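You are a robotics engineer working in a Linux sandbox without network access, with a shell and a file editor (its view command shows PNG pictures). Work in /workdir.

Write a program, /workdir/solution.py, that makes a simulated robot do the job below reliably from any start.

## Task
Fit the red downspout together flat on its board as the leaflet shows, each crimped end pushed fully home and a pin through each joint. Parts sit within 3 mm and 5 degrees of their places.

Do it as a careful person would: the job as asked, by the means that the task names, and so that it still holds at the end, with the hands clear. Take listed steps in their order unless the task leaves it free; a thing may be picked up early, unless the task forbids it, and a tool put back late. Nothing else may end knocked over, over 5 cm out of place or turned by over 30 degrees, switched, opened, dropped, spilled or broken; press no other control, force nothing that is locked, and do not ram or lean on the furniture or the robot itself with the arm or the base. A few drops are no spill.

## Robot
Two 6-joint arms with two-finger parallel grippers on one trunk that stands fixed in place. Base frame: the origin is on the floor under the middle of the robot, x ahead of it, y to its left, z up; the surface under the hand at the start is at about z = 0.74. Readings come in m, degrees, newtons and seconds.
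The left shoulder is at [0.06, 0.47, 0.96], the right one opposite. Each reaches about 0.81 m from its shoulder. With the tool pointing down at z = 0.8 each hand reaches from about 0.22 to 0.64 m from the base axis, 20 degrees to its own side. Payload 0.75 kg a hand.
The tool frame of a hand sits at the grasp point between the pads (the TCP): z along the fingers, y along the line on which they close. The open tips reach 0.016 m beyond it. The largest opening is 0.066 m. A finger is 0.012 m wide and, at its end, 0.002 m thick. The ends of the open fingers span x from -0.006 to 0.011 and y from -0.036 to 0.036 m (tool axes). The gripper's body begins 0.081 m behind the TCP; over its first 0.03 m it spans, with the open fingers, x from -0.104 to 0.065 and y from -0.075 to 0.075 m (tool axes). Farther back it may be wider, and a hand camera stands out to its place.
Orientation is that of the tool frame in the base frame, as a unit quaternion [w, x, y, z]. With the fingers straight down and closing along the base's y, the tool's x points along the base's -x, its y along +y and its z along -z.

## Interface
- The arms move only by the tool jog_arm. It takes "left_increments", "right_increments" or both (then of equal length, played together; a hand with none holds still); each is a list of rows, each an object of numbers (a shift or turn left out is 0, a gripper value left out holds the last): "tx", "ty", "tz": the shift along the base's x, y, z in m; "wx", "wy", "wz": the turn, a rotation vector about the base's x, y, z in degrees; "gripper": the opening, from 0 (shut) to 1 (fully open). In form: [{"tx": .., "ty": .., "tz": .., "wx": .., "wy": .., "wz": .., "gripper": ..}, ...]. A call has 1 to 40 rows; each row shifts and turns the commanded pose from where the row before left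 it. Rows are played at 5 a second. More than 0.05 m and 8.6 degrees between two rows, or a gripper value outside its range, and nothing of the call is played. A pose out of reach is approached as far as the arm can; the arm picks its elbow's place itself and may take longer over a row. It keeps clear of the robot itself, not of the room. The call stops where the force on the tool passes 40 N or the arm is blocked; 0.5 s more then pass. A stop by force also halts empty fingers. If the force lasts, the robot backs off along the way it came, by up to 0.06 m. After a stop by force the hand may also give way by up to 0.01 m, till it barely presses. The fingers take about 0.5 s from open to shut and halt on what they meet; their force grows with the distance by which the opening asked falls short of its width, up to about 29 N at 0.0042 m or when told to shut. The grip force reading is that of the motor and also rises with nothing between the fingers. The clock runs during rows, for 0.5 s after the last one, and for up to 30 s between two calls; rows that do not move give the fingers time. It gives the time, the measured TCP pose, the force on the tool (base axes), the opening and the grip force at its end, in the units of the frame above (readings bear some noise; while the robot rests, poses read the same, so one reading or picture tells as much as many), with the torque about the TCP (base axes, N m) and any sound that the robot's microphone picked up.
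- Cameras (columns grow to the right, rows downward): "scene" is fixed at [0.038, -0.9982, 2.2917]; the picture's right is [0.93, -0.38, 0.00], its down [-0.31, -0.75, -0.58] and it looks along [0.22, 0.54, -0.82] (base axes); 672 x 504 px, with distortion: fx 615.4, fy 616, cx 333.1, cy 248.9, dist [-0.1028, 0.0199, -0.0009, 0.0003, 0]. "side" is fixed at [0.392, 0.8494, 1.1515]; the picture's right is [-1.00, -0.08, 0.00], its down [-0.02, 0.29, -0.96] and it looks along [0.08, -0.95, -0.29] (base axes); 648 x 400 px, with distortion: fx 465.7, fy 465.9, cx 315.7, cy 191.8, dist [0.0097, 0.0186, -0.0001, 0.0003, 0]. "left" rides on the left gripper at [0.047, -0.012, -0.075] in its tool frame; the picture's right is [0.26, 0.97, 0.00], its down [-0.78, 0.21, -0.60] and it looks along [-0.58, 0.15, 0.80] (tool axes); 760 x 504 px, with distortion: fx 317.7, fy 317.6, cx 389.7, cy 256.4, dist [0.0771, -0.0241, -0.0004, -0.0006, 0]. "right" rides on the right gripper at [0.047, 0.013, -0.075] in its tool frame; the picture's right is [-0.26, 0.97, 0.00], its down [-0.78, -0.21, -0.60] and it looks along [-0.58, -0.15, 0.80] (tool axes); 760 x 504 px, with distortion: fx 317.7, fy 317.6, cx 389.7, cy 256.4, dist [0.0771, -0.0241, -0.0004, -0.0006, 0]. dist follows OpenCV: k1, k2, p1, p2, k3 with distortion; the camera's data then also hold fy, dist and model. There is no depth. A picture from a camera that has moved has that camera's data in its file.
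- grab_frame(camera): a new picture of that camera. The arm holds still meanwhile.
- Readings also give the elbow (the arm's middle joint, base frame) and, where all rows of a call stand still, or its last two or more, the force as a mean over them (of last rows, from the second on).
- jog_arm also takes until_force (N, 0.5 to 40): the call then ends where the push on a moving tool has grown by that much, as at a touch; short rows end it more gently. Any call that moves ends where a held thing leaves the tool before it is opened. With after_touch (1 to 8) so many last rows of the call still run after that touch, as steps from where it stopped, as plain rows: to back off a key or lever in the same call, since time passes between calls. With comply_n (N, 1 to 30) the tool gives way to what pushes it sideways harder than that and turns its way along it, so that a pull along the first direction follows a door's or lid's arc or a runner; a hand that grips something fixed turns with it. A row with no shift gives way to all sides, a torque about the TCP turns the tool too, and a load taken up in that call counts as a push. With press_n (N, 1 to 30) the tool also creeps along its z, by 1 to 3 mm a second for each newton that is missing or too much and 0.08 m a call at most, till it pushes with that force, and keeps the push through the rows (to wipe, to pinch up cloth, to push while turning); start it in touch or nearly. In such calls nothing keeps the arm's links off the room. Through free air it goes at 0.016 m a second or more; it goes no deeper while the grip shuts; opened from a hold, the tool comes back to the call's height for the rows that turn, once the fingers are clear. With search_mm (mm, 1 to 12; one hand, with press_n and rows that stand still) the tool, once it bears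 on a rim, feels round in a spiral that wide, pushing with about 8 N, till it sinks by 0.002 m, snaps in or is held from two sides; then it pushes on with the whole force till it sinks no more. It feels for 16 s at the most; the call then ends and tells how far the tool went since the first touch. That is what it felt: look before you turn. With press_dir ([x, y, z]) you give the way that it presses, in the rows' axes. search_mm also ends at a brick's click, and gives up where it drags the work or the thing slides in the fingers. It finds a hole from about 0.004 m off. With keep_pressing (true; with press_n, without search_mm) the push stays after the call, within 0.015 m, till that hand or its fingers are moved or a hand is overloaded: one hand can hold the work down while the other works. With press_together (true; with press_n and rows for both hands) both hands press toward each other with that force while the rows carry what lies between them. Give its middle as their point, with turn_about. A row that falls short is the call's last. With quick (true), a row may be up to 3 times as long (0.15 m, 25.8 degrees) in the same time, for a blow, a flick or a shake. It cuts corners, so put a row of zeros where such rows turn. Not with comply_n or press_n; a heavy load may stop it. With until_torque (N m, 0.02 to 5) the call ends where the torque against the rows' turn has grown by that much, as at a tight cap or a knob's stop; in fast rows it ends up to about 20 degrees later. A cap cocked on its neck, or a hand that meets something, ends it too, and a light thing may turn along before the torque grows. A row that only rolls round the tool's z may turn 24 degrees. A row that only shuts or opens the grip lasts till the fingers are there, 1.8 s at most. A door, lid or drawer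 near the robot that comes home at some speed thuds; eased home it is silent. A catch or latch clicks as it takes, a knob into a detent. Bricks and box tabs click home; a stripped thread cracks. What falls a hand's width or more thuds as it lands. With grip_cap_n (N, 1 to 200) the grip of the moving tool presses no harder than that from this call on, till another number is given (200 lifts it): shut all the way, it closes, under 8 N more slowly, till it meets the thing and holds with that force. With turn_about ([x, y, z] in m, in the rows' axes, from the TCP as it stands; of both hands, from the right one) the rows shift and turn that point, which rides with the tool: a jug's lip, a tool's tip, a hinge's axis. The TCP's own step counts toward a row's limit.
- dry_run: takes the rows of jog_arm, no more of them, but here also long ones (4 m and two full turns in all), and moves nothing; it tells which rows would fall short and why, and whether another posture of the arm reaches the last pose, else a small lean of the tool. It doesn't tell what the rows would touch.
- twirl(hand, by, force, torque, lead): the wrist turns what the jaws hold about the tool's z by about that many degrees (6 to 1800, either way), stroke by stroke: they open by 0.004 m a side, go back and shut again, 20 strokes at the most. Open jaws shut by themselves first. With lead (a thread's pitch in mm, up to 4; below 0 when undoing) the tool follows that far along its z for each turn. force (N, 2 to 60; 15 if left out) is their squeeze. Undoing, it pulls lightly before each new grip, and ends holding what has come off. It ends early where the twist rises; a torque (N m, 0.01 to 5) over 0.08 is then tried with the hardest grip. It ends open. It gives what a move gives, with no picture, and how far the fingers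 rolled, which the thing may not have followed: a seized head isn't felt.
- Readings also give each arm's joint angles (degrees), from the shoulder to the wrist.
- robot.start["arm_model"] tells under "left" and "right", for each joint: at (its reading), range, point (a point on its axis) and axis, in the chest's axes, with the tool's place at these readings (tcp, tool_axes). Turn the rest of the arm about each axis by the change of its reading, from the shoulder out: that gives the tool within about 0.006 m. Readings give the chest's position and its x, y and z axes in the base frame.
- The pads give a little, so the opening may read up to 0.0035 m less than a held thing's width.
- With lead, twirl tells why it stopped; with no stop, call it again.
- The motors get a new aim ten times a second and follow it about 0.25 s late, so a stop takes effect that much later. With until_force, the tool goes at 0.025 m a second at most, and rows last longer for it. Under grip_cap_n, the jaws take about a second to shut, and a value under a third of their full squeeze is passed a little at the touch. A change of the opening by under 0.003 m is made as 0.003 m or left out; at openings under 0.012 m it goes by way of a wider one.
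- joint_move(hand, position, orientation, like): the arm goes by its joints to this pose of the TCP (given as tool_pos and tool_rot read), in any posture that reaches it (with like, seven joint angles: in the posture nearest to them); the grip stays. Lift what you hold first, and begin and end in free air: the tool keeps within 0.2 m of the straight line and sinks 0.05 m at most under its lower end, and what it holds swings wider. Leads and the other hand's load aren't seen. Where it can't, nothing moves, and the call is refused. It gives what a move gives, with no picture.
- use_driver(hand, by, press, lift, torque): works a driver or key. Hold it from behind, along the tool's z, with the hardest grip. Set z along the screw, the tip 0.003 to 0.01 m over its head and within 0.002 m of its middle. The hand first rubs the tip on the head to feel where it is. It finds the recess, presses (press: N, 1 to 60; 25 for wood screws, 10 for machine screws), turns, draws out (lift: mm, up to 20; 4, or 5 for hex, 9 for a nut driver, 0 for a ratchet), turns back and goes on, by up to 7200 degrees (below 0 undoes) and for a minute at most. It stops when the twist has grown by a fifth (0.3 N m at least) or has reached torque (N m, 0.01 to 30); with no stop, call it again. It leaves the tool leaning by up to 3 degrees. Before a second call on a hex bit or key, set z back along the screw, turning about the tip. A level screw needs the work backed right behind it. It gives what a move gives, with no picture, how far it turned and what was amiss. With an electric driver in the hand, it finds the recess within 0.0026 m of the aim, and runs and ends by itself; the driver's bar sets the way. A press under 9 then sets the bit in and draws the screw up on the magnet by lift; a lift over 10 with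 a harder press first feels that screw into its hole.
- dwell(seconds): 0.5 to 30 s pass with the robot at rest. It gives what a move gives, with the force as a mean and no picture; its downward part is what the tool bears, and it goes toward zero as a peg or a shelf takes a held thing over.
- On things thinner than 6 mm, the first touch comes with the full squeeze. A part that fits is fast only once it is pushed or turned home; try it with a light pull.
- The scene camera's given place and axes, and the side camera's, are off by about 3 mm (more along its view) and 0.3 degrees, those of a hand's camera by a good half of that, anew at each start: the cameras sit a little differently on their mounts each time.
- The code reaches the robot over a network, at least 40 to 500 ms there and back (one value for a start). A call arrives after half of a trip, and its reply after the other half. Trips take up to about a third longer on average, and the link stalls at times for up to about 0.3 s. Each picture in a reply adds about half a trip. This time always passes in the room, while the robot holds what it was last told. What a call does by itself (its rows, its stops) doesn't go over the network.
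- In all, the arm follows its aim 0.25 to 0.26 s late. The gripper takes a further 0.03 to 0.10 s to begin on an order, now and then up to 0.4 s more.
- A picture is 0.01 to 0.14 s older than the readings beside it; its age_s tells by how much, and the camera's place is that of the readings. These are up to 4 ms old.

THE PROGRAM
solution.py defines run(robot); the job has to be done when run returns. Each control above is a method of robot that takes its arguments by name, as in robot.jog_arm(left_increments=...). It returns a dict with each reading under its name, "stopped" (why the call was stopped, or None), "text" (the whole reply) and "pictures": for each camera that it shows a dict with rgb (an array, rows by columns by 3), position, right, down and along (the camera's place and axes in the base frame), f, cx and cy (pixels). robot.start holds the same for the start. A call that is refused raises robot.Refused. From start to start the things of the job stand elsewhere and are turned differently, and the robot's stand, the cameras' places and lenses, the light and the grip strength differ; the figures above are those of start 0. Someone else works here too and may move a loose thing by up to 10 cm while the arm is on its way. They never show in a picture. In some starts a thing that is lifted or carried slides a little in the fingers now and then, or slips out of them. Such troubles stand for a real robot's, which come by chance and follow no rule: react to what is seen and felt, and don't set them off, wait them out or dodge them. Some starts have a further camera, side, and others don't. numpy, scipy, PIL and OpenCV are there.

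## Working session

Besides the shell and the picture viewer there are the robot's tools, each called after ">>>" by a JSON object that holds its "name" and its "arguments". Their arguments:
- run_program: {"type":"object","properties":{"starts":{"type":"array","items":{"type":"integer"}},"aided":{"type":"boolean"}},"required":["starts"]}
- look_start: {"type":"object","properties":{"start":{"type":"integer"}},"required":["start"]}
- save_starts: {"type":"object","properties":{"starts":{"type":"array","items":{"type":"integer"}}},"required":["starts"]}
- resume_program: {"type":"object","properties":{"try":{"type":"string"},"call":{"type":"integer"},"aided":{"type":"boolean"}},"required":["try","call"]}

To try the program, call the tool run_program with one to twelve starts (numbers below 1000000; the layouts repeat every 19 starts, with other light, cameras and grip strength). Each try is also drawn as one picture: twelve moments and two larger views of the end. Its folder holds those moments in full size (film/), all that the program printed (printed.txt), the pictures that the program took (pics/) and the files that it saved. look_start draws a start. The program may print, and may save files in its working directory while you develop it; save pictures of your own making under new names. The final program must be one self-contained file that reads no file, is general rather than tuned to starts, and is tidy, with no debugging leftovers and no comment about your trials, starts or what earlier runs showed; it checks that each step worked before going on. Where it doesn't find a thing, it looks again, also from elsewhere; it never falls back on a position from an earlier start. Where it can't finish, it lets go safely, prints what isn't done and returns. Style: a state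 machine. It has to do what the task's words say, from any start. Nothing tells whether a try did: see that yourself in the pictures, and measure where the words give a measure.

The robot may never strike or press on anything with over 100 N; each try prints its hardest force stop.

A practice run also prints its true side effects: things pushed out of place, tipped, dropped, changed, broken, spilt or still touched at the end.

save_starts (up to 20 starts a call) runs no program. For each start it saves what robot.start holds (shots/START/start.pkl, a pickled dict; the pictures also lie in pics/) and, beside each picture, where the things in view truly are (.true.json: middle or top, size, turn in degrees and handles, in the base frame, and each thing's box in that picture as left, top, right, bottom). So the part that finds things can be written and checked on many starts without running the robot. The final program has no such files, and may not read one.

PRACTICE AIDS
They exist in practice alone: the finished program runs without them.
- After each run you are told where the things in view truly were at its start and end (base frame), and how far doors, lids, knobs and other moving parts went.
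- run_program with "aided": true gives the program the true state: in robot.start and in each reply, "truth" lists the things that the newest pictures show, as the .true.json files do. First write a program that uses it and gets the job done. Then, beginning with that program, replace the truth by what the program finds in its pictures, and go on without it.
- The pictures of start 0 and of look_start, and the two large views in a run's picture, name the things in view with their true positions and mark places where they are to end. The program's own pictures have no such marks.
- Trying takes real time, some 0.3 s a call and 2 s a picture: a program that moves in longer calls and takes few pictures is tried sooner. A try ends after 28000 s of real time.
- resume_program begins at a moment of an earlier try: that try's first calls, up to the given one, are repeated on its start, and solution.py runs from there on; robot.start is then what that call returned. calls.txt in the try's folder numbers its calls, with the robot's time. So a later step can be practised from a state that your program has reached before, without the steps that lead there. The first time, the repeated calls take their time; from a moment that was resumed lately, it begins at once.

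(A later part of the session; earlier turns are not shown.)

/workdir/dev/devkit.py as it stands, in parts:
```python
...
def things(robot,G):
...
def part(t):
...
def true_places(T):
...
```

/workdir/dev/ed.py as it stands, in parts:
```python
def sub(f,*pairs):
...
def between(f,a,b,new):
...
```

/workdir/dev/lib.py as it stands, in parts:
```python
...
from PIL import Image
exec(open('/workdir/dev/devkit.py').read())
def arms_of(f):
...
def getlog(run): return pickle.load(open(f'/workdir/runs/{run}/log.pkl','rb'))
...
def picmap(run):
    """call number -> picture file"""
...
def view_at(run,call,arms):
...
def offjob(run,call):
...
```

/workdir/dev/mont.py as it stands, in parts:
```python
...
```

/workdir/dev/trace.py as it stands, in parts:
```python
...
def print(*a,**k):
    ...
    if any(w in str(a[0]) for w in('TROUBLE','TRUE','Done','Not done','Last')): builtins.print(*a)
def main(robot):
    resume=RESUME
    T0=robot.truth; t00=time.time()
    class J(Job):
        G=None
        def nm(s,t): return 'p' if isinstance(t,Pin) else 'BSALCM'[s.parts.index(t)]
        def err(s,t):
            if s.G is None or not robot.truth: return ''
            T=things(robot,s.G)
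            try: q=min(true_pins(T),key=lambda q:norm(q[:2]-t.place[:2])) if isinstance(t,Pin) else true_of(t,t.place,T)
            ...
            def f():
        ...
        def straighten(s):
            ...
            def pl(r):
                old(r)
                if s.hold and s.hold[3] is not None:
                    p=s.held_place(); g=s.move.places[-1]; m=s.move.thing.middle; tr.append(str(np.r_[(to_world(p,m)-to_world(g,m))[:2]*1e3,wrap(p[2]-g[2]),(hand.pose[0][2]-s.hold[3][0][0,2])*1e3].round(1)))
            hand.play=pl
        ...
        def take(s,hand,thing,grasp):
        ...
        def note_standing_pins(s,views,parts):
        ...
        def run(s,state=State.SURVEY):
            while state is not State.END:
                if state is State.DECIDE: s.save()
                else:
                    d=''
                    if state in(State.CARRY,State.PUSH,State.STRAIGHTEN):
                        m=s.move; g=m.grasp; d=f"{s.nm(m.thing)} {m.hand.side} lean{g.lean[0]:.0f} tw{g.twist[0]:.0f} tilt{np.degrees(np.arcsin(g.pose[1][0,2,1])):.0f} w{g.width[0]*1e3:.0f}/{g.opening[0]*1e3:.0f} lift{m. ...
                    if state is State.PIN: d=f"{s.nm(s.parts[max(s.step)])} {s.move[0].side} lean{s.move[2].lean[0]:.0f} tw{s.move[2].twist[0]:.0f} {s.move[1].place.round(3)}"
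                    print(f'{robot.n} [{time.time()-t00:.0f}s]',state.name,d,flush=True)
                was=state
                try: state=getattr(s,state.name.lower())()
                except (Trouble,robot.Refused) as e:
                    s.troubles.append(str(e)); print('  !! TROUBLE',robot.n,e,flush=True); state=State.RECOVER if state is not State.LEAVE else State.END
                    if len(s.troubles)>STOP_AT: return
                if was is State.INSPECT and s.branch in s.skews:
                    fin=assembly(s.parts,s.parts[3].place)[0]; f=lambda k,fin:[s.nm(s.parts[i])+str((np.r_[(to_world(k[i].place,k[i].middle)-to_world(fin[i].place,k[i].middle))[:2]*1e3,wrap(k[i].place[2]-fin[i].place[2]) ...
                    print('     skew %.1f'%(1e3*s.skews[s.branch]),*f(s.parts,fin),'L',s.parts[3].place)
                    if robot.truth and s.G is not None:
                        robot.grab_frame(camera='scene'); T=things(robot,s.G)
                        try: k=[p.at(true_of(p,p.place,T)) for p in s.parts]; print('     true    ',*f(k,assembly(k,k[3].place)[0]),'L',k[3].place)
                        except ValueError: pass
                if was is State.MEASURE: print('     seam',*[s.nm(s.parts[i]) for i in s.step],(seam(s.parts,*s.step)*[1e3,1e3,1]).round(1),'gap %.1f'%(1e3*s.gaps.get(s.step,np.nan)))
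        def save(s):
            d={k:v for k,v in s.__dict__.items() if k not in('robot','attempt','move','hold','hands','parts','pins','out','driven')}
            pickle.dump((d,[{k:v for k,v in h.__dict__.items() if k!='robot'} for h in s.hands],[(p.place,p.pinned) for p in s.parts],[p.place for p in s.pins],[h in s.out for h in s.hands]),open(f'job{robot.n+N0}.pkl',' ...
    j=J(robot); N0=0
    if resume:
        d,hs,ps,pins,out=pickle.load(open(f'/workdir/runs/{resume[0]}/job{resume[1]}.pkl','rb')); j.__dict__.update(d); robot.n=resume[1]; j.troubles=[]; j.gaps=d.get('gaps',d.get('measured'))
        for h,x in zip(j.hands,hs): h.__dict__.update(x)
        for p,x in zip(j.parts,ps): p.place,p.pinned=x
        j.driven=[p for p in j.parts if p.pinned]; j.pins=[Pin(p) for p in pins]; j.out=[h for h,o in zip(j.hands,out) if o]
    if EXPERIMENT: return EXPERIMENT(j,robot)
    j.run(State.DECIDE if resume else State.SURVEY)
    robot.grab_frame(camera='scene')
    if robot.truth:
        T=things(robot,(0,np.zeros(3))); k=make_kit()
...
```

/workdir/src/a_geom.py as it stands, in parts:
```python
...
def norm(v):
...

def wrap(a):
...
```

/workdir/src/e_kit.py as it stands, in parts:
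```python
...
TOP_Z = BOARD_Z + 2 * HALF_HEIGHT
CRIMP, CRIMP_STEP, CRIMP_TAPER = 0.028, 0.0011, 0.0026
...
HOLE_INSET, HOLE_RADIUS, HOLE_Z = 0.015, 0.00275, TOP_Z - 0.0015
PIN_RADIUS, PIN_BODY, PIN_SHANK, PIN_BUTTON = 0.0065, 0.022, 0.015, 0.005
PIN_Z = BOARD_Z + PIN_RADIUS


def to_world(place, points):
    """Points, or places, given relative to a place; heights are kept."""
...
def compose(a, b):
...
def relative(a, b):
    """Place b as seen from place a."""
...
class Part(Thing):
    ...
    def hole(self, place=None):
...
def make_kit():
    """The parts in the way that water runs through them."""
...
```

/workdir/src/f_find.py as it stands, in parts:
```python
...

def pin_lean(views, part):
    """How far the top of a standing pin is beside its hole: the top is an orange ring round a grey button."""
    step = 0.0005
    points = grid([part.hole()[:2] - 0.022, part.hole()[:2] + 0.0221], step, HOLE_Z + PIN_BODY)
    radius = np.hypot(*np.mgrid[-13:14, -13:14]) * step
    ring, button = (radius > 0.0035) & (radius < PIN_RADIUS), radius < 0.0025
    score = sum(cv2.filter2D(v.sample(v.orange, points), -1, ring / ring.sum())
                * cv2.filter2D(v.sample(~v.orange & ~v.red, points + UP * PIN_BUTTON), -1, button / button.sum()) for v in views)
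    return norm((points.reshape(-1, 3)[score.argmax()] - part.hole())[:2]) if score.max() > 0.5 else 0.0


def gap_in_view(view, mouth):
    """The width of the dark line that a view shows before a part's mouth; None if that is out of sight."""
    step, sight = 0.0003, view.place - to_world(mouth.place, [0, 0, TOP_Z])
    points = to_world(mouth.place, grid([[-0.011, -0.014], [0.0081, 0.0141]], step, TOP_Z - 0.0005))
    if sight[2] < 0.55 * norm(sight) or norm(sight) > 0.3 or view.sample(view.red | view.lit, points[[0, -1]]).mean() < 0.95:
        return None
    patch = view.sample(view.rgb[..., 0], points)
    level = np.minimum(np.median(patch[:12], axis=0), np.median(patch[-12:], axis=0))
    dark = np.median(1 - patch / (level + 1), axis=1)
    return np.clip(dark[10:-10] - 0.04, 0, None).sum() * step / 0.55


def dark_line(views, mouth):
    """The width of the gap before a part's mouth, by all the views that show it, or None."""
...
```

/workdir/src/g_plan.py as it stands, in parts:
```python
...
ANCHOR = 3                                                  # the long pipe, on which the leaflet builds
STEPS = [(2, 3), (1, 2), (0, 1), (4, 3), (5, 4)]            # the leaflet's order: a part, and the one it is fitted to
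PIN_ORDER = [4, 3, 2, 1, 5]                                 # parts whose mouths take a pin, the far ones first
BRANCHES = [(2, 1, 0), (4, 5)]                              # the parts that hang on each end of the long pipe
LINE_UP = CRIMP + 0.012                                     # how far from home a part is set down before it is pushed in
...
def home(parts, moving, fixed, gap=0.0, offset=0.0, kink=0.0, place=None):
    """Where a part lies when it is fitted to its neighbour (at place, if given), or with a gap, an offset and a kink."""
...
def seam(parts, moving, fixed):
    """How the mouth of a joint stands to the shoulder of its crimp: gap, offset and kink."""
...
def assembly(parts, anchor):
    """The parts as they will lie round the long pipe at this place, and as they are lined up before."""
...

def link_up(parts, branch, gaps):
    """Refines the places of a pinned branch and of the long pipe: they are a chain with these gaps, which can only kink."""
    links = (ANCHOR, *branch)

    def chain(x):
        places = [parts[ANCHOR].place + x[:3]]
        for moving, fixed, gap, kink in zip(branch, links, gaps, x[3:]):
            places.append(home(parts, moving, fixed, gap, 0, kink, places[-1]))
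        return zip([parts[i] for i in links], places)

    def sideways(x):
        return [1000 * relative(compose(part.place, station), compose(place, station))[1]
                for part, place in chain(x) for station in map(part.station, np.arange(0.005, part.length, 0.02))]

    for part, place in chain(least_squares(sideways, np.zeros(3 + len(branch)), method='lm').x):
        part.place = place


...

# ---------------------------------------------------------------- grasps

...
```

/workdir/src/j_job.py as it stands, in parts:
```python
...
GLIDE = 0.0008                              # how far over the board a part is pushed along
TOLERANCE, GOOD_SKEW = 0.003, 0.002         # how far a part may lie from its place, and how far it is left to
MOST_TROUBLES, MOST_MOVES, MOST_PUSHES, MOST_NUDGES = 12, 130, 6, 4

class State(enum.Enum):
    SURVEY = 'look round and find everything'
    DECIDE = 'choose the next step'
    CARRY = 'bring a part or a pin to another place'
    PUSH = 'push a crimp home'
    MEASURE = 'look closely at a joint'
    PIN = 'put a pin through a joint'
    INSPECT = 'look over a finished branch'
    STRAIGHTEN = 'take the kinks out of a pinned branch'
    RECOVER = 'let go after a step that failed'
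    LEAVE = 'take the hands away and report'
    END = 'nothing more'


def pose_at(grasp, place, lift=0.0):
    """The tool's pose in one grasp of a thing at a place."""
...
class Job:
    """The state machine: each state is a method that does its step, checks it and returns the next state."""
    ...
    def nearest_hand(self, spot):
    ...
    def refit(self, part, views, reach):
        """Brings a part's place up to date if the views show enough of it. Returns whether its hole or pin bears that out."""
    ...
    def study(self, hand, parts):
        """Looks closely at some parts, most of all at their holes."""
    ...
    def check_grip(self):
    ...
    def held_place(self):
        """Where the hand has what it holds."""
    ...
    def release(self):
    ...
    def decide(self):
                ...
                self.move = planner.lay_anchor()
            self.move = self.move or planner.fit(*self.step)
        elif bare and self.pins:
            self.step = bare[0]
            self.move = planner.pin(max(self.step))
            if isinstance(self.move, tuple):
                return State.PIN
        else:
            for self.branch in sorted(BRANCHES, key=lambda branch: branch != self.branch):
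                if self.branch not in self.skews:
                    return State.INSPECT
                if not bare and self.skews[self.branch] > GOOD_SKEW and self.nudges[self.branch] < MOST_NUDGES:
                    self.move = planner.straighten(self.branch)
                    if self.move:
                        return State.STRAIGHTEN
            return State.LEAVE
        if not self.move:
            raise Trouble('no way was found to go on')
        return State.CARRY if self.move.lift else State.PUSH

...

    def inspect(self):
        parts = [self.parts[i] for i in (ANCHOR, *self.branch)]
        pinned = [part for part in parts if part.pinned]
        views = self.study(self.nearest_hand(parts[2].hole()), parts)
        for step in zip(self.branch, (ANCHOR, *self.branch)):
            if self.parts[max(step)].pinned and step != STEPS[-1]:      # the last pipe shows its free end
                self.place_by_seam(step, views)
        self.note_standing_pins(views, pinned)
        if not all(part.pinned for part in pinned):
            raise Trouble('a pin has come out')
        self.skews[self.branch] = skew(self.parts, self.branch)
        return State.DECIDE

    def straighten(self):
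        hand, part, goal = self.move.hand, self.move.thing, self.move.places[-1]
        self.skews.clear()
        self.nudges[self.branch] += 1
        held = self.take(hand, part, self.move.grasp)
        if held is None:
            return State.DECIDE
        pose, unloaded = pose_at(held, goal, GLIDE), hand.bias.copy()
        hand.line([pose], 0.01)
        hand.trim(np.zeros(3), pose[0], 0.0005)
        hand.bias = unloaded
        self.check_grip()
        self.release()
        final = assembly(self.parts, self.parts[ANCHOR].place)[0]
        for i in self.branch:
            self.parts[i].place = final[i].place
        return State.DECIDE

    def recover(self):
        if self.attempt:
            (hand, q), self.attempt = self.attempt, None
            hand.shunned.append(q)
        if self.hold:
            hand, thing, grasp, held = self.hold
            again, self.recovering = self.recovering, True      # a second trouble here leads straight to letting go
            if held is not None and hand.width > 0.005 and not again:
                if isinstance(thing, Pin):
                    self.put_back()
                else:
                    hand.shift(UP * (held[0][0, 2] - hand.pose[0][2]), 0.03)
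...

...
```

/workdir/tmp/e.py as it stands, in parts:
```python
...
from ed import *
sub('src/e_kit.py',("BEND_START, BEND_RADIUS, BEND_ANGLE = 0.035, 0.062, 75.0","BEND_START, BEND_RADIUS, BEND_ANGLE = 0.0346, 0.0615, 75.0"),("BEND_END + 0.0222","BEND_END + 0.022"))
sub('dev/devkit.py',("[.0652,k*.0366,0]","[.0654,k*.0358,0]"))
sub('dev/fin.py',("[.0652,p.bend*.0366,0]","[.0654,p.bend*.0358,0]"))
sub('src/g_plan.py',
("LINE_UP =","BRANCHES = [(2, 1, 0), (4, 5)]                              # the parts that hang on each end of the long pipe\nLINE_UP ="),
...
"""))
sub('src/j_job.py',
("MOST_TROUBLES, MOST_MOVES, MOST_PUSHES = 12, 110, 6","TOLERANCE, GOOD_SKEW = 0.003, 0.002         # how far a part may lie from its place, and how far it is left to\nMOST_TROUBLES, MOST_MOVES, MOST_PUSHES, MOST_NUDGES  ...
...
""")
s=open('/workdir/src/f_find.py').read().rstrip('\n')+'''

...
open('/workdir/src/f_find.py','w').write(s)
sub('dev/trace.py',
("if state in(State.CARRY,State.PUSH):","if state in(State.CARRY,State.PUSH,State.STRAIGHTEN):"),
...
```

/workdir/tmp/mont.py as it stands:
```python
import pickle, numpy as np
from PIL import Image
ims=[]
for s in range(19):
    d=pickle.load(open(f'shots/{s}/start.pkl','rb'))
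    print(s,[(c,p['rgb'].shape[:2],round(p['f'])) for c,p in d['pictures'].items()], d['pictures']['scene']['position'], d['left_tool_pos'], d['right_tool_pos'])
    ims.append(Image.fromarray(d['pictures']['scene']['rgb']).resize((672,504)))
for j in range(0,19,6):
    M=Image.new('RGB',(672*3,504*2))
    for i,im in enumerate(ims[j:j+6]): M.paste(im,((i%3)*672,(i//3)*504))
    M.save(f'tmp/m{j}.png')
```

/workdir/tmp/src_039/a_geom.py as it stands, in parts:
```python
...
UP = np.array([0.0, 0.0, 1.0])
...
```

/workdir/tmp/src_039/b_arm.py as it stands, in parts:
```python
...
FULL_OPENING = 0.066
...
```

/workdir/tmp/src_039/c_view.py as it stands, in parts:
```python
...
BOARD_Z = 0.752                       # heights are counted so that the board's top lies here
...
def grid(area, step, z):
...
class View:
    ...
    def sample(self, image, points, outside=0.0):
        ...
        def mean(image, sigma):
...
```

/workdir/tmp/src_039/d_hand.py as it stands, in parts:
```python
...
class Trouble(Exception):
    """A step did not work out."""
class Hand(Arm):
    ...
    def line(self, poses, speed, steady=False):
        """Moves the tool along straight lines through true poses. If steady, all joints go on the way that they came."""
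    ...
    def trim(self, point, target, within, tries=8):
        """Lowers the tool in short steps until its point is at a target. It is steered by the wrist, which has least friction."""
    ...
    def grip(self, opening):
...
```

```bash
cd /workdir; tail -12 runs/039_start131/trace.txt; cat > tmp/q4.py <<'E'
exec(open('/workdir/dev/lib.py').read())
import re
def marks(run):
    return [(int(l.split()[0]),l.split()[2]) for l in open(f'/workdir/runs/{run}/trace.txt') if re.match(r'\d+ \[',l)]
def top(v,part):
    step = 0.0005
    points = grid([part.hole()[:2] - 0.018, part.hole()[:2] + 0.0181], step, HOLE_Z + PIN_BODY)
    radius = np.hypot(*np.mgrid[-13:14, -13:14]) * step
    ring, button = (radius > 0.0035) & (radius < PIN_RADIUS), radius < 0.0025
    score = cv2.filter2D(v.sample(v.orange, points), -1, ring / ring.sum())* cv2.filter2D(v.sample(~v.orange & ~v.red, points + UP * PIN_BUTTON), -1, button / button.sum())
    if score.max()<.4: return None
    w=np.clip(score-.8*score.max(),0,None); return np.tensordot(w,points,2)[:2]/w.sum()
for run in ['040_start128','041_start130']:
    mk=marks(run)
    for (a,nm),(b,_) in zip(mk,mk[1:]):
        if nm!='INSPECT': continue
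        j,arms=offjob(run,b)
        views=[view_at(run,c,arms) for c in sorted(picmap(run)) if a<c<=b and 'scene' not in picmap(run)[c]]
        T=[r['truth'] for n,k,kw,r in getlog(run) if r.get('truth') and n<=b][-1]
        class R: truth=T
        P=np.array([t['p'][:2] for t in things(R,j.G) if 'sheet pin' in t['name']])
        tp={i:P[norm(P-j.parts[i].hole()[:2]).argmin()] for i in range(1,6)}
        print(run,a,j.branch,'fit',*['BSALCM'[i]+str(((j.parts[i].hole()[:2]-tp[i])*1e3).round(1)) for i in (3,*j.branch) if i])
        if a in(643,676,696,804,897,847):
          for v in views:
            print('      ',(v.place*1e3).round(0),*['BSALCM'[i]+str(((t-tp[i])*1e3).round(1)) for i in range(1,6) for t in [top(v,j.parts[i])] if t is not None])
E
python tmp/q4.py
```

```text
     seen 488 p[ 1.1 -0.2 -0.9] moved[ 0.9 -0.3  0. ]
     held 492 [ 0.6 -0.  -0. ] [ 0.1 -0.1 -0. ] 0.0116
       sink 506 True tip [25.4  0.  28. ] aim [-0.4 -0.3] [-0.5  0.1  3.2] [-0.4  0.2  0.7] [0.6 0.6 0.8] [-0.7  0.8 -3.1] [  0.7   0.8 -11. ] [  2.9   1.1 -13.5]
     standing [[1]]
510 [2095s] INSPECT 
     seen 515
     standing [[1, 1], [1, 1]]
     seen 521
     standing [[1, 1], [1, 1], [1, 1]]
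521 [2132s] LEAVE 
Done: all five joints are pushed home and pinned.
TRUE seams [ 0.1 -0.1  0. ] [-0.   1.1  0. ] [0.2 0.4 0. ] [0.7 1.8 0. ] [ 0.3 -2.   1. ]
040_start128 643 (2, 1, 0) fit L[ 0.  -0.5] A[1.2 0. ] S[0.6 0.1]
       [ 439.  122. 1079.] S[0.4 0.3] A[-0.2  0.1] L[-1.3  0.4]
       [ 510.  134. 1038.] S[1.  0.4] A[0.6 0.2] L[0.4 0.3]
       [487. 149. 988.] S[1.2 0.2] A[ 1. -0.]
       [ 553.  160. 1015.] S[0.2 0.2] A[0.1 0.6] L[-0.2  1.1]
       [481. 120. 992.] S[0.8 0.6] A[0.1 0.1] L[-2.7  1.5]
040_start128 665 (2, 1, 0) fit L[ 0.3 -0.2] A[ 0.1 -0.2] S[-1.1 -0.3]
040_start128 676 (4, 5) fit L[-0.  -1.9] C[ 2.1 -2.1] M[1.6 1.4]
       [ 542. -186.  981.] L[-1.4 -4.8] C[ 0.2 -1.2]
       [ 505. -179. 1040.] C[ 0.7 -1. ] M[0.6 0.3]
       [ 489. -127. 1020.] L[-1.6 -2.6] C[-0.3 -0.6] M[0.4 0.9]
       [ 504. -252.  996.] L[-3.1 -8.4] C[-1.  -2.6] M[1.2 0.2]
041_start130 696 (2, 1, 0) fit L[ 0.6 -0.5] A[ 2.3 -0.6] S[-0.4 -0.5]
       [ 531.  226. 1042.] S[ 0.8 -0.1] A[1.  0.4] L[0.9 0.7] C[0.7 4.6]
       [480. 250. 989.] S[ 0.4 -0.6] A[ 1.6 -0.2]
       [ 458.  226. 1038.] S[ 0.1 -0.3] A[0.8 0.1] L[0.3 0.5] C[-0.6  4.5]
       [413. 325. 981.] S[0. 0.] A[-0.2  1.3] L[-3.4  4.8] C[ -2.2 -15.4]
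       [ 504.  286. 1029.] S[ 0.4 -0.1] L[0.4 1.3] C[0.  5.8] M[1.4 8.7]
041_start130 723 (2, 1, 0) fit L[0.3 1.1] A[-0.1 -0.6] S[-0.3 -0.1]
041_start130 747 (2, 1, 0) fit L[0.8 1.4] A[ 0.9 -0.1] S[-0.9 -1.2]
041_start130 769 (2, 1, 0) fit L[0.4 0.6] A[ 0.2 -0.2] S[-1.3 -0.3]
041_start130 793 (2, 1, 0) fit L[0.7 1.5] A[ 0.8 -0.5] S[0.3 0.2]
041_start130 804 (4, 5) fit L[0.8 1.1] C[2.1 1.1] M[1.4 0.5]
       [ 467.  -82. 1022.] L[-1.6 -3.7] C[-0.3  0. ] M[1.6 0.2]
       [ 469.  -85. 1039.] C[0.9 0.1] M[1.7 0. ]
       [ 491. -146. 1009.] L[ 2.  -6.9] C[-0.5 -1.6] M[ 1.7 -0. ]
       [ 458. -146.  991.] C[-0.7 -0.7] M[1.4 0.1]
041_start130 826 (4, 5) fit L[ 0.9 -0.5] C[2.  0.5] M[7.2 5. ]
041_start130 847 (4, 5) fit L[1.3 0.4] C[1.4 1.3] M[2.8 0.7]
       [ 467.  -84. 1023.] L[-2.  -4.1] C[-0.3 -0.2] M[2.  0.2]
       [ 468.  -82. 1037.] C[ 0.4 -0.2] M[1.8 0.4]
       [ 491. -147. 1010.] L[-2.  -7.8] C[-0.  -1.4] M[2.6 0.4]
       [ 457. -146.  992.] C[1.  0.6] M[2.  0.4]
041_start130 869 (4, 5) fit L[0.5 1.2] C[1.5 1. ] M[1.5 0.4]
041_start130 888 (4, 5) fit L[ 0.5 -0.2] C[ 1.9 -0.2] M[4.6 0.7]
041_start130 897 (2, 1, 0) fit L[0.4 0.8] A[1.4 0. ] S[-0.2 -0.2]
       [ 483.  175. 1040.] S[ 0.6 -0.1] A[-0.2 -0.1] L[-0.2  0.7]
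       [496. 260. 987.] S[1.4 0.5] A[ 0.8 -0.1]
       [ 513.  197. 1034.] S[0.5 0.3] A[0.4 0.7] L[0.1 1.1]
       [ 393.  163. 1074.] S[ 0.2 -0.5] A[-1.  -0.5] L[-1.8  1. ]
       [476. 200. 977.] S[0.8 0.2] A[ 0.1 -0.2]
```

```bash
cd /workdir; cat > tmp/q4.py <<'E'
exec(open('/workdir/dev/lib.py').read())
import re
def marks(run):
    return [(int(l.split()[0]),l.split()[2]) for l in open(f'/workdir/runs/{run}/trace.txt') if re.match(r'\d+ \[',l)]
def top(v,part):
    step = 0.0005
    points = grid([part.hole()[:2] - 0.02, part.hole()[:2] + 0.0201], step, 0.859)
    radius = np.hypot(*np.mgrid[-13:14, -13:14]) * step
    ring, button = (radius > 0.0035) & (radius < PIN_RADIUS), radius < 0.0025
    score = cv2.filter2D(v.sample(v.orange, points-UP*.005), -1, ring / ring.sum())* cv2.filter2D(v.sample(~v.orange & ~v.red, points), -1, button / button.sum())
    if score.max()<.35: return None
    spot=points.reshape(-1,3)[score.argmax()]; blue=v.sample(v.rgb[...,2],points)
    for _ in range(2):
        near=norm(points-spot)<.0042
        w=np.clip(blue-(blue[near].max()+np.median(blue[near&(norm(points-spot)>.0034)]))/2,0,None)*near; w=np.minimum(w,w.max()/2); spot=np.tensordot(w,points,2)/w.sum()
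    return spot[:2]
rows=[]
for run in ['040_start128','041_start130']+[r.split('/')[-1] for r in sorted(glob.glob('/workdir/runs/039_*'))]:
    mk=marks(run)
    for (a,nm),(b,_) in zip(mk,mk[1:]):
        if nm!='INSPECT': continue
        bb=max(int(f.split('job')[-1][:-4]) for f in glob.glob(f'/workdir/runs/{run}/job*.pkl') if int(f.split('job')[-1][:-4])<=b)
        j,arms=offjob(run,bb)
        views=[view_at(run,c,arms) for c in sorted(picmap(run)) if a<c<=b and 'scene' not in picmap(run)[c]]
        T=[r['truth'] for n,k,kw,r in getlog(run) if r.get('truth') and n<=b][-1]
        class R: truth=T
        if any(t['tilt'] for t in T if 'sheet pin' in t['name']): continue
        P=np.array([t['p'][:2] for t in things(R,j.G) if 'sheet pin' in t['name']])
        tp={i:P[norm(P-j.parts[i].hole()[:2]).argmin()] for i in range(1,6)}
        show_=a in(643,676,696,804) or run<'04'
        if show_: print(run,a)
        for v in views:
            e={i:(t-tp[i])*1e3 for i in range(1,6) for t in [top(v,j.parts[i])] if t is not None}
            if show_: print('      ',v.arm.side[0],(v.place*1e3).round(0),*['BSALCM'[i]+str(x.round(1)) for i,x in e.items()])
            for i,x in e.items():
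                run_=(tp[i]-v.place[:2])/(v.place[2]-.859); rows.append([*run_,*x])
rows=np.array(rows); r=norm(rows[:,:2]); rad=(rows[:,:2]*rows[:,2:]).sum(1)/r; tan=(rows[:,0]*rows[:,3]-rows[:,1]*rows[:,2])/r
for a,b in((0,.3),(.3,.6),(.6,.9),(.9,1.3),(1.3,3)):
    k=(r>a)&(r<=b); print(a,b,k.sum(),'radial %.2f +- %.2f tang %.2f +- %.2f'%(np.median(rad[k]),rad[k].std(),tan[k].mean(),tan[k].std()))
E
python tmp/q4.py
```

```text
040_start128 643
       l [ 439.  122. 1079.] S[0.9 0.1] A[0.8 0. ] L[ 1.1 -0.3]
       l [ 510.  134. 1038.] S[1. 0.] A[ 0.9 -0.1] L[ 1.2 -0.2]
       l [487. 149. 988.] S[ 0.9 -0. ] A[ 0.9 -0.1]
       l [ 553.  160. 1015.] S[0.5 0.2] A[ 0.3 -0. ] L[0.2 0. ]
       l [481. 120. 992.] S[0.6 0.1] A[0.5 0. ] L[0.2 0.3]
040_start128 676
       r [ 542. -186.  981.] L[ 2.1 -4.9] C[ 1.6 -0.6]
       r [ 505. -179. 1040.] C[ 1.4 -1. ] M[ 0.9 -0.4]
       r [ 489. -127. 1020.] L[ 0.4 -1.1] C[ 1.4 -0.7] M[ 0.8 -0.2]
       r [ 504. -252.  996.] L[ -6.2 -16.1] C[ 1.3 -0.6] M[ 1.  -0.1]
041_start130 696
       l [ 531.  226. 1042.] S[ 0.3 -0.3] A[1.  0.3] L[0.9 0.4] C[1.1 1.4]
       l [480. 250. 989.] S[ 0.5 -0.7] A[ 1.1 -0.2]
       l [ 458.  226. 1038.] S[ 0.  -0.6] A[ 0.7 -0.1] L[ 1.2 -0. ] C[1. 2.]
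       l [413. 325. 981.] S[ 0.3 -0.6] A[ 1.1 -0.1] L[-4.9  2.3] C[ -7.3 -10.3]
       l [ 504.  286. 1029.] S[-0.  -0.3] A[0.8 0.2] L[0.8 0.2] C[0.8 2.7] M[-4.6 13.1]
041_start130 804
       r [ 467.  -82. 1022.] L[-0.3 -0.8] C[1.6 0.5] M[ 1.3 -0. ]
       r [ 469.  -85. 1039.] C[2.1 0.3] M[ 1.5 -0.3]
       r [ 491. -146. 1009.] L[ 6.9 -7.9] C[ 1.2 -0.1] M[ 1.4 -0.4]
       r [ 458. -146.  991.] C[0.  0.3] M[ 1.5 -0. ]
039_start128 643
       r [ 587. -183. 1012.] S[  5.  -16.9] C[ 0.9 -0.8] M[ 0.8 -0.3]
       r [ 602. -230. 1009.] S[  9.2 -16.5] A[-4.5 -6.7] L[ 1.6 -3.7] C[ 0.9 -1. ] M[ 0.8 -0.7]
       l [503. 109. 996.] S[0.6 0.1] A[ 0.5 -0. ] L[ 0.6 -0.3]
       l [526. 167. 988.] S[0.6 0.5] A[0.4 0.3] L[0.6 1.7]
039_start130 696
       r [ 568. -118.  997.] A[  2.5 -19.6] L[ -1.6 -16.4] C[ 0.3 -0.6] M[ 1.1 -0.4]
       r [503. -92. 992.] A[ 5.6 -7.5] C[ 0.5 -0.1]
       l [ 501.  174. 1011.] S[-0.2 -0.4] A[0.4 0.1] L[0.3 0.3]
       l [453. 202. 997.] S[-0.1 -0.4] A[0.6 0.1] L[0.1 0.3]
039_start131 510
       r [ 540. -166. 1011.] S[ 2.1 -7.1] C[0.2 0.5] M[-0.4 -0.1]
       r [ 559. -211. 1012.] S[ 0.2 -8.3] L[-0.2 -0.3] C[0.3 0.3] M[-0.4 -0.4]
       l [ 458.  118. 1010.] S[0.5 0.2] A[0.1 0.1] L[-0.4 -0. ]
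       l [450. 132. 998.] S[0.4 0.4] A[0.1 0.4] L[-0.4  0.1]
039_start133 598
       r [ 538. -196. 1045.] L[ 0.9 -0.4] C[ 0.8 -0.1] M[ 0.5 -0.5]
       r [ 515. -249. 1014.] L[ 1.4 -5.2] C[ 1.5 -0.8] M[ 0.7 -1. ]
       l [ 523.  128. 1007.] S[0.2 0.3] A[ 0.5 -0.6]
       l [ 525.   85. 1015.] S[ 0.2 -0.1] A[ 0.5 -0.9]
039_start134 590
       r [ 522. -173. 1000.] C[1.5 0.4] M[1.9 0.3]
       r [ 503. -169. 1008.] C[1.7 0.4] M[2.1 0.2]
       l [ 459.  121. 1009.] S[-0.4 -0.3] A[ 0.  -0.5] L[ 0.4 -0.3]
       l [453. 129. 997.] S[-0.5 -0.1] A[-0.1 -0.3] L[0.5 0. ]
039_start136 686
       r [ 607. -204. 1014.] S[  0.7 -10. ] L[ 1.3 -2.6] C[ 2.1 -1.2] M[ 1.9 -0.2]
       r [ 638. -254.  993.] S[ 6.6 -8.7] C[ 1.2 -1.1] M[1.5 0.3]
       l [516.  89. 998.] S[1.9 0.4] A[2.  0.2] L[ 0.8 -0.7]
       l [537. 147. 987.] S[1.6 0.3] A[1.8 0. ] L[0.6 1.6]
039_start137 542
       r [ 545. -159. 1008.] S[  1.8 -12.6] C[ 0.7 -0.5] M[ 0.6 -1.1]
       r [ 557. -199. 1009.] S[  1.  -10.9] L[-0.2 -2.2] C[ 0.5 -0.5] M[ 0.4 -1. ]
       l [ 463.  122. 1007.] S[ 0.2 -0.1] A[0.3 0.3] L[ 0.2 -0.3]
       l [457. 135. 995.] S[-0.5  0.5] A[-0.6  0.9] L[-1.5  0.6]
039_start139 657
       r [543. -66. 989.] A[ -1.3 -18. ] L[ 1.  -5.2] C[ 0.5 -0. ] M[0.1 0. ]
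       r [ 546. -106. 1004.] S[ 0.4 -7.8] L[ 0.7 -3.6] C[0.4 0.3] M[0.1 0.2]
       l [ 537.  247. 1001.] S[-0.3 -0.8] A[ 0.3 -0.9] L[ 1.2 -1.1]
       l [516. 189. 990.] S[ 0.5 -0.3] A[ 1.1 -0.2] L[ 1.4 -0.4]
039_start145 537
       r [ 520. -148. 1017.] C[0.7 0.3] M[1.1 0.5]
       r [ 517. -179.  999.] C[-0.8 -0.2] M[-0.2  0. ]
       l [ 459.  113. 1008.] S[ 1.2 -0.6] A[ 1.4 -0.2] L[ 1.5 -0.6]
       l [450. 125. 996.] S[ 0.7 -0.1] A[0.8 0.2] L[ 0.7 -0.1]
039_start146 672
       r [ 550. -158. 1013.] S[  4.6 -16.7] C[2.1 0.3] M[ 2.9 -0.1]
       r [ 568. -201. 1009.] S[  5.7 -18.4] L[ 2.5 -3.1] C[2.1 0.4] M[3.2 0.2]
       l [ 471.  132. 1009.] S[-0.2  0.3] A[-0.4  0.3] L[1.3 0.5]
       l [464. 139. 996.] S[-1.3  0.8] A[-1.6  0.9] L[-1.8 -1.2]
0 0.3 39 radial 0.01 +- 0.65 tang -0.01 +- 0.66
0.3 0.6 98 radial 0.28 +- 0.80 tang 0.03 +- 0.72
0.6 0.9 38 radial 0.59 +- 0.68 tang -0.25 +- 0.62
0.9 1.3 36 radial 0.71 +- 1.94 tang -0.14 +- 0.80
1.3 3 48 radial -3.87 +- 6.55 tang -0.79 +- 2.44
```

```bash
cd /workdir; cat > tmp/e1.py <<'E'
exec(open('/workdir/dev/ed.py').read())
between('src/f_find.py','def pin_lean(views, part):','def gap_in_view','''def find_button(view, part):
    """Where a view from above shows the top of the pin in a part's hole, a grey button in an orange ring, or None."""
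    step, middle = 0.0005, np.r_[part.hole()[:2], BUTTON_Z]
    sight = view.place - middle
    if sight[2] < 0.72 * norm(sight):
        return None
    points = grid([middle[:2] - 0.022, middle[:2] + 0.0221], step, BUTTON_Z)
    radius = np.hypot(*np.mgrid[-13:14, -13:14]) * step
    ring, disc = (radius > 0.0035) & (radius < PIN_RADIUS), radius < 0.0025
    score = cv2.filter2D(view.sample(view.orange, points - UP * PIN_BUTTON), -1, ring / ring.sum())
    score *= cv2.filter2D(view.sample(~view.orange & ~view.red, points), -1, disc / disc.sum())
    if score.max() < 0.35:
        return None
    spot, blue = points.reshape(-1, 3)[score.argmax()], view.sample(view.rgb[..., 2], points)
    for _ in range(2):
        near, rim = norm(points - spot) < 0.0042, norm(points - spot) > 0.0034
        low, high = np.median(blue[near & rim]), blue[near].max()
        weight = near * np.clip((blue - low) / (high - low + 1) - 0.5, 1e-6, 0.25)
        spot = np.tensordot(weight, points, 2) / weight.sum()
    return spot


''')
sub('src/e_kit.py',("PIN_Z = BOARD_Z + PIN_RADIUS\n","PIN_Z, BUTTON_Z = BOARD_Z + PIN_RADIUS, TOP_Z + PIN_BODY + PIN_BUTTON      # of a lying pin's axis and a standing pin's top\n"))
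between('src/g_plan.py','def link_up(','# ---------------------------------------------------------------- grasps','''def link_up(parts, views):
    """Refines the places of the pinned parts, as a chain that can only kink, by the pins' buttons and the seams.

    Returns for each part with a pin how far that pin's top leans."""
    buttons = [{i: spot for i in PIN_ORDER for spot in [find_button(view, parts[i])] if spot is not None} for view in views]
    gaps = [min(dark_line(views, parts[max(step)]) or 0, 0.002) for step in STEPS]

    def chain(x):
        places = {ANCHOR: parts[ANCHOR].place + x[:3]}
        for (moving, fixed), gap, kink in zip(STEPS, gaps, x[3:]):
            places[moving] = home(parts, moving, fixed, gap, 0, kink, places[fixed])
        return [places[i] for i in range(len(parts))]

    def misfits(x):
        places = chain(x)
        misses = [relative(compose(part.place, part.middle), compose(place, part.middle)) / [0.004, 0.001, 0.5]
                  for part, place in zip(parts, places)]
        for seen in filter(None, buttons):
            off = np.array([(spot - parts[i].hole(places[i]))[:2] for i, spot in seen.items()])
            misses += list((off - 0.5 * np.clip(np.median(off, 0), -0.0015, 0.0015)) / 0.0005)     # each view is a little off as a whole
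        return np.concatenate(misses)

    kinks = np.r_[0, 0, 0, [seam(parts, *step)[2] for step in STEPS]]
    for part, place in zip(parts, chain(least_squares(misfits, kinks, loss='soft_l1', x_scale='jac').x)):
        part.place = place
    tops = {i: [seen[i] for seen in buttons if i in seen] for i in PIN_ORDER}
    return {i: norm((np.median(spots, 0) - parts[i].hole())[:2]) if spots else 0.0 for i, spots in tops.items()}


def skew(parts, branch, leans):
    """How far the parts of a branch and the tops of its pins lie from their places round the long pipe, at most."""
    final = assembly(parts, parts[ANCHOR].place)[0]
    lines = {i: parts[i].points([0], 0, inset=0.01) for i in branch}
    offs = [norm(to_world(parts[i].place, line) - to_world(final[i].place, line)).max() for i, line in lines.items()]
    return max(offs + [leans[max(step)] for step in STEPS if step[0] in branch])


''')
sub('src/g_plan.py',("BRANCHES = [(2, 1, 0), (4, 5)] ","BRANCHES = [(4, 5), (2, 1, 0)] "))
sub('src/j_job.py',
("TOLERANCE, GOOD_SKEW = 0.003, 0.002         #","TOLERANCE, GOOD_SKEW = 0.003, 0.0025        #"),
("12, 130, 6, 4","12, 130, 6, 3"),
("    INSPECT = 'look over a finished branch'","    INSPECT = 'measure the finished downspout'"),
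('''        else:
            for self.branch in sorted(BRANCHES, key=lambda branch: branch != self.branch):
                if self.branch not in self.skews:
                    return State.INSPECT
                if not bare and self.skews[self.branch] > GOOD_SKEW and self.nudges[self.branch] < MOST_NUDGES:
''','''        elif not bare and not self.skews:
            return State.INSPECT
        else:
            for self.branch, off in self.skews.items():
                if off > GOOD_SKEW and self.nudges[self.branch] < MOST_NUDGES:
'''))
between('src/j_job.py','    def inspect(self):','    def recover(self):','''    def inspect(self):
        views, pinned = [], [self.parts[i] for i in PIN_ORDER]
        groups = [self.parts[:3], self.parts[2:5], self.parts[4:]]
        for parts in groups[::-1] if self.nearest_hand(self.parts[-1].hole()) in self.out else groups:
            views += self.study(self.nearest_hand(parts[1].hole()), parts)
        self.note_standing_pins(views, pinned)
        if not all(part.pinned for part in pinned):
            raise Trouble('a pin has come out')
        leans = link_up(self.parts, views)
        self.skews = {branch: skew(self.parts, branch, leans) for branch in BRANCHES}
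        return State.DECIDE

    def straighten(self):
        """Slides a branch's last part to its place. The fingers then open, are set exactly and shut again to centre it."""
        hand, part = self.move.hand, self.move.thing
        self.skews = {}
        self.nudges[self.branch] += 1
        held = self.take(hand, part, self.move.grasp)
        if held is None:
            return State.DECIDE
        pose = pose_at(held, compose(part.place, relative(*self.move.places)))
        hand.line([pose], 0.01)
        self.check_grip()
        hand.grip(FULL_OPENING)
        hand.trim(np.zeros(3), pose[0], 0.0004)
        hand.grip(0)
        self.release()
        final = assembly(self.parts, self.parts[ANCHOR].place)[0]
        for i in self.branch:
            self.parts[i].place = final[i].place
        return State.DECIDE

''')
s=open('dev/trace.py').read()
i=s.index("                if was is State.INSPECT and s.branch in s.skews:"); k=s.index("                if was is State.MEASURE:")
s=s[:i]+'''                if was is State.INSPECT and s.skews:
                    f=lambda k,fin:[s.nm(s.parts[i])+str((np.r_[(to_world(k[i].place,k[i].middle)-to_world(fin[i].place,k[i].middle))[:2]*1e3,wrap(k[i].place[2]-fin[i].place[2])]).round(1)) for i in (2,1,0,4,5)]
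                    print('     skew',*['%.1f'%(1e3*x) for x in s.skews.values()],*f(s.parts,assembly(s.parts,s.parts[3].place)[0]),'L',s.parts[3].place,'kinks',np.array([seam(s.parts,*t)[2] for t in STEPS]).round(1))
                    if robot.truth and s.G is not None:
                        robot.grab_frame(camera='scene')
                        try: k=fine_truth(robot.truth); print('     true        ',*f(k,assembly(k,k[3].place)[0]),'L',k[3].place,'kinks',np.array([seam(k,*t)[2] for t in STEPS]).round(1),'tilts',[t['tilt'] for t in robot.truth if 'sheet pin' in t['name']])
                        except Exception as e: print('     no truth',e)
'''+s[k:]
open('dev/trace.py','w').write(s)
s=open('dev/devkit.py').read()
s+='''def fine_truth(T):
    """the pinned chain from the rounded true places of all parts and pins"""
    class R: truth=[t for t in T if 'yaw' in t and 'centre' in t and ('red' in t['name'] or 'sheet pin' in t['name'])]
    TT=things(R,(0,np.zeros(3))); P=true_places(TT); kit=make_kit()
    for i,p in enumerate(kit):
        c=[q for k,l,q in P if k==p.bend and (k or abs(l-p.length-CRIMP)<.01)]; p.place=max(c,key=lambda q:q[1]*(1 if i==2 else -1))
    pins=np.array([t['p'][:2] for t in TT if 'sheet pin' in t['name'] and t['tilt']<3])
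    mid=lambda p:np.array([.0654,p.bend*.0358,0]) if p.bend else np.array([(p.length+CRIMP)/2,0,0])
    def chain(x):
        pl={ANCHOR:kit[3].place+x[:3]}
        for n,(m,f) in enumerate(STEPS): pl[m]=home(kit,m,f,x[8+n]*1e-3,x[13+n]*1e-3,x[3+n],pl[f])
        return [pl[i] for i in range(6)]
    def res(x):
        pl=chain(x); r=[relative(compose(p.place,mid(p)),compose(q,mid(p)))/[.0004,.0004,.3] for p,q in zip(kit,pl)]
        for i in PIN_ORDER:
            d=pins-kit[i].hole(pl[i])[:2]; d0=norm(pins-kit[i].hole()[:2])
            if d0.min()<.005: r.append(d[d0.argmin()]/.0004)
        return np.r_[np.concatenate(r),(x[8:13]-.4)/.5,x[13:]/.4]
    x=least_squares(res,np.zeros(18),x_scale='jac').x
    for p,q in zip(kit,chain(x)): p.place=q
    return kit
'''
open('dev/devkit.py','w').write(s)
E
python tmp/e1.py; grep -n "BOARD_Z =" src/*.py; cat > tmp/q5.py <<'E'
exec(open('/workdir/dev/lib.py').read())
import re
def marks(run):
    return [(int(l.split()[0]),l.split()[2]) for l in open(f'/workdir/runs/{run}/trace.txt') if re.match(r'\d+ \[',l)]
def f(k):
    fin=assembly(k,k[3].place)[0]
    return ' '.join('BSALCM'[i]+'%5.1f %5.1f'%tuple((to_world(k[i].place,k[i].middle)-to_world(fin[i].place,k[i].middle))[:2]*1e3) for i in (0,5))+'  kinks '+' '.join('%4.1f'%seam(k,*t)[2] for t in STEPS)
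cases=[('040_start128',665,687),('041_start130',793,815),('041_start130',888,909)]
for run in [r.split('/')[-1] for r in sorted(glob.glob('/workdir/runs/039_*'))]:
    mk=marks(run); cases.append((run,mk[-2][0],mk[-1][0]))
for run,a,b in cases:
    bb=max(int(f.split('job')[-1][:-4]) for f in glob.glob(f'/workdir/runs/{run}/job*.pkl') if int(f.split('job')[-1][:-4])<=b)
    j,arms=offjob(run,bb)
    views=[view_at(run,c,arms) for c in sorted(picmap(run)) if a<c<=b and 'scene' not in picmap(run)[c]]
    T=[r['truth'] for n,k,kw,r in getlog(run) if r.get('truth') and n<=b+1 and sum('red' in t['name'] for t in r['truth'])>=6][-1]
    for p in j.parts: Job.refit(j,p,views,0.006)
    t=time.time(); leans=link_up(j.parts,views)
    print(run,len(views),f(j.parts),'skew',*['%.1f'%(1e3*skew(j.parts,b,leans)) for b in BRANCHES],'leans',*['%.1f'%(1e3*x) for x in leans.values()],'%.1fs'%(time.time()-t))
    print('          true',f(fine_truth(T)))
E
python tmp/q5.py
```

```text
src/c_view.py:3:BOARD_Z = 0.752                       # heights are counted so that the board's top lies here
040_start128 9 B  0.9   0.7 M -0.5  -0.2  kinks  0.5 -0.7  0.5 -0.4  0.8 skew 1.5 1.5 leans 0.3 0.5 0.3 0.1 1.5 0.2s
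          true B -0.3   0.3 M -0.2  -1.1  kinks  0.1 -0.2  0.0  0.3 -0.4
041_start130 9 B -1.2  -1.9 M  0.1   0.2  kinks -0.3 -0.6  0.1  0.1 -0.4 skew 0.5 3.1 leans 0.5 0.4 0.5 0.2 0.3 0.1s
          true B -1.5  -1.3 M -0.2   0.7  kinks -0.5 -0.4  0.1 -0.1 -0.3
041_start130 9 B-10.1 -13.0 M  4.1  -7.1  kinks -3.9 -0.5  0.3  2.2  1.4 skew 11.7 20.8 leans 8.0 1.1 0.8 0.5 3.2 0.2s
          true B -5.3  -5.4 M -1.1  -0.5  kinks -2.0  0.0  0.2 -0.1  0.1
039_start128 4 B -4.0  -6.2 M -1.0   0.8  kinks -1.2 -1.8  1.0 -0.5 -0.1 skew 1.7 9.4 leans 0.4 0.0 0.5 0.3 1.5 0.1s
          true B -8.2  -9.7 M -0.2  -1.6  kinks -2.8 -1.1  0.0  0.3 -0.5
039_start130 4 B -3.9  -5.9 M -4.3   5.4  kinks -1.4 -0.8 -0.4 -1.8 -1.3 skew 10.0 9.8 leans 1.2 0.7 0.9 0.2 1.1 0.1s
          true B -3.5  -4.1 M -6.4   5.3  kinks -1.0 -0.9  0.0 -2.8 -0.3
039_start131 4 B  0.9   1.2 M -1.1   0.6  kinks  0.5 -0.2 -0.0 -0.4  0.2 skew 1.4 1.7 leans 0.3 0.1 0.4 0.4 0.3 0.1s
          true B -0.1   1.3 M -0.2  -0.2  kinks  0.1  0.2  0.2 -0.3  0.9
039_start133 4 B  1.6   2.4 M -1.9   2.9  kinks  1.2 -0.1 -2.2 -0.8 -0.9 skew 5.0 4.1 leans 0.7 0.0 0.6 0.4 0.2 0.1s
          true B  1.4   3.8 M -1.2   1.3  kinks  1.3 -0.1 -0.9 -0.5  0.3
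039_start134 4 B -1.6  -1.7 M  0.3  -0.8  kinks -0.3 -0.4 -0.7  0.1  0.1 skew 1.1 3.9 leans 0.1 0.0 0.3 0.6 0.3 0.1s
          true B -3.5  -2.9 M -0.1  -2.3  kinks -1.0 -0.2 -0.1  0.1  1.1
039_start136 4 B -0.9  -0.6 M -0.3   1.1  kinks -0.8  0.9  0.5  0.0 -1.0 skew 2.1 1.8 leans 0.9 0.0 0.4 0.5 0.4 0.1s
          true B  0.0  -0.2 M  0.0   0.4  kinks -0.0  0.1  0.2 -0.0 -0.0
039_start137 4 B  1.8   4.6 M -5.1   6.3  kinks  1.3  0.9 -2.2 -2.3 -1.3 skew 11.6 4.9 leans 0.7 0.0 0.6 1.1 0.2 0.1s
          true B -1.1   2.2 M -4.5   4.3  kinks  0.2  1.1 -2.3 -2.1  0.2
039_start139 4 B -4.7  -5.2 M -0.8   0.6  kinks -1.6 -1.1  1.4 -0.4  0.2 skew 1.1 8.3 leans 0.1 0.0 0.3 0.2 0.2 0.1s
          true B -8.0  -6.5 M -0.7  -0.8  kinks -2.7 -0.0 -0.0 -0.1 -0.2
039_start145 4 B -4.1  -5.0 M  1.7  -2.4  kinks -1.5  0.0 -0.3  1.0 -1.0 skew 3.3 8.4 leans 0.4 0.0 0.7 0.4 0.2 0.1s
          true B -4.8  -3.1 M  0.2  -2.1  kinks -1.4  0.1  0.0  0.4 -0.1
039_start146 4 B  2.2   2.3 M -3.0   3.3  kinks  1.1 -0.8  0.2 -1.4 -0.3 skew 6.0 3.8 leans 0.3 0.0 0.4 0.2 0.5 0.1s
          true B -0.1   0.7 M -1.9   1.3  kinks  0.2 -0.2  0.2 -0.4 -0.7
```

```bash
cd /workdir; python - <<'E'
exec(open('/workdir/dev/ed.py').read())
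sub('src/g_plan.py',("(off - 0.5 * np.clip(np.median(off, 0), -0.0015, 0.0015)) / 0.0005)","(off - 0.85 * np.clip(np.median(off, 0), -0.0015, 0.0015)) / 0.0004)"),("loss='soft_l1', x_scale='jac'","loss='cauchy', f_scale=2, x_scale='jac'"))
E
python tmp/q5.py | head -8; sed -n '/^def in_sight/,/^def viewpoints/p' src/i_route.py
```

```text
040_start128 9 B  0.9   0.6 M -0.6  -0.2  kinks  0.5 -0.7  0.6 -0.4  0.9 skew 1.5 1.6 leans 0.5 0.6 0.6 0.6 1.5 0.3s
          true B -0.3   0.3 M -0.2  -1.1  kinks  0.1 -0.2  0.0  0.3 -0.4
041_start130 9 B -1.3  -2.0 M -0.1   0.3  kinks -0.4 -0.7  0.2  0.0 -0.2 skew 0.6 3.3 leans 0.6 0.6 0.4 0.3 0.6 0.1s
          true B -1.5  -1.3 M -0.2   0.7  kinks -0.5 -0.4  0.1 -0.1 -0.3
041_start130 9 B -4.1  -5.7 M  1.9  -1.8  kinks -1.7 -0.4  0.3  1.5 -1.7 skew 12.6 8.8 leans 0.8 0.5 0.8 0.1 12.6 5.9s
          true B -5.3  -5.4 M -1.1  -0.5  kinks -2.0  0.0  0.2 -0.1  0.1
039_start128 4 B -4.5  -6.8 M -0.8   0.4  kinks -1.5 -1.7  1.1 -0.4  0.1 skew 1.9 10.3 leans 0.7 0.0 0.6 0.2 1.9 0.1s
          true B -8.2  -9.7 M -0.2  -1.6  kinks -2.8 -1.1  0.0  0.3 -0.5
def in_sight(hand, poses, spots):
    """How well the hand's camera shows each of some spots past the open fingers, in each of some poses."""
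    sights = spots - (poses[0] + apply(poses[1], hand.mount[0]))[:, None]
    c = sights @ poses[1] @ hand.mount[1]
    x, y = np.abs(c[..., 0]) / np.maximum(c[..., 2], 1e-3), c[..., 1] / np.maximum(c[..., 2], 1e-3)
    free = (y > -0.7) & ((y < -0.35) & (x < 0.9) | (y < -0.02) & (x < 0.25))
    far = norm(sights)
    return free * np.minimum(1, 0.19 / far)**2 * (sights[..., 2] / far)**2


def viewpoints(hand, spots, weights, world, count):
```

```bash
cd /workdir; python - <<'E'
exec(open('/workdir/dev/ed.py').read())
sub('src/g_plan.py',("loss='cauchy', f_scale=2, x_scale='jac'","loss='cauchy', f_scale=2, x_scale='jac', max_nfev=60"),
("    kinks = np.r_[0, 0, 0, [seam(parts, *step)[2] for step in STEPS]]\n    for part, place in zip(parts, chain(least_squares(misfits, kinks, loss='cauchy', f_scale=2, x_scale='jac', max_nfev=60).x)):",
"    guess = np.r_[0, 0, 0, [seam(parts, *step)[2] for step in STEPS]]\n    best = least_squares(misfits, guess, loss='cauchy', f_scale=2, x_scale='jac', max_nfev=60).x\n    for part, place in zip(parts, chain(best)):"))
sub('src/j_job.py',("groups = [self.parts[:3], self.parts[2:5], self.parts[4:]]","groups = [self.parts[:ANCHOR], self.parts[ANCHOR:-1], self.parts[ANCHOR + 1:]]"))
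s=open('dev/trace.py').read()
s=s.replace("def main(robot):\n","""_lu=link_up
def link_up(parts,views):
    r=_lu(parts,views); print('     buttons',*[v.arm.side[0]+':'+''.join('BSALCM'[i] for i in range(1,6) if find_button(v,parts[i]) is not None) for v in views],'leans',*['%s%.1f'%('BSALCM'[i],x*1e3) for i,x in r.items()],'gaps',*['%.1f'%(1e3*(dark_line(views,parts[max(s)]) or 0)) for s in STEPS]); return r
def main(robot):
""")
s=s.replace("p=s.held_place(); g=s.move.places[-1];","p=s.held_place(); g=compose(s.move.thing.place,relative(*s.move.places));")
s=s.replace("j.gaps=d.get('gaps',d.get('measured'))","j.gaps=d.get('gaps',d.get('measured')); j.skews={}")
open('dev/trace.py','w').write(s)
E
sed -n '/def decide/,/def carry/p' src/j_job.py | tail -22; bash dev/mk.sh "RESUME=('039_start130',696)"
```

```text
            else:
                self.move = planner.lay_anchor()
            self.move = self.move or planner.fit(*self.step)
        elif bare and self.pins:
            self.step = bare[0]
            self.move = planner.pin(max(self.step))
            if isinstance(self.move, tuple):
                return State.PIN
        elif not bare and not self.skews:
            return State.INSPECT
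        else:
            for self.branch, off in self.skews.items():
                if off > GOOD_SKEW and self.nudges[self.branch] < MOST_NUDGES:
                    self.move = planner.straighten(self.branch)
                    if self.move:
                        return State.STRAIGHTEN
            return State.LEAVE
        if not self.move:
            raise Trouble('no way was found to go on')
        return State.CARRY if self.move.lift else State.PUSH

    def carry(self):
```

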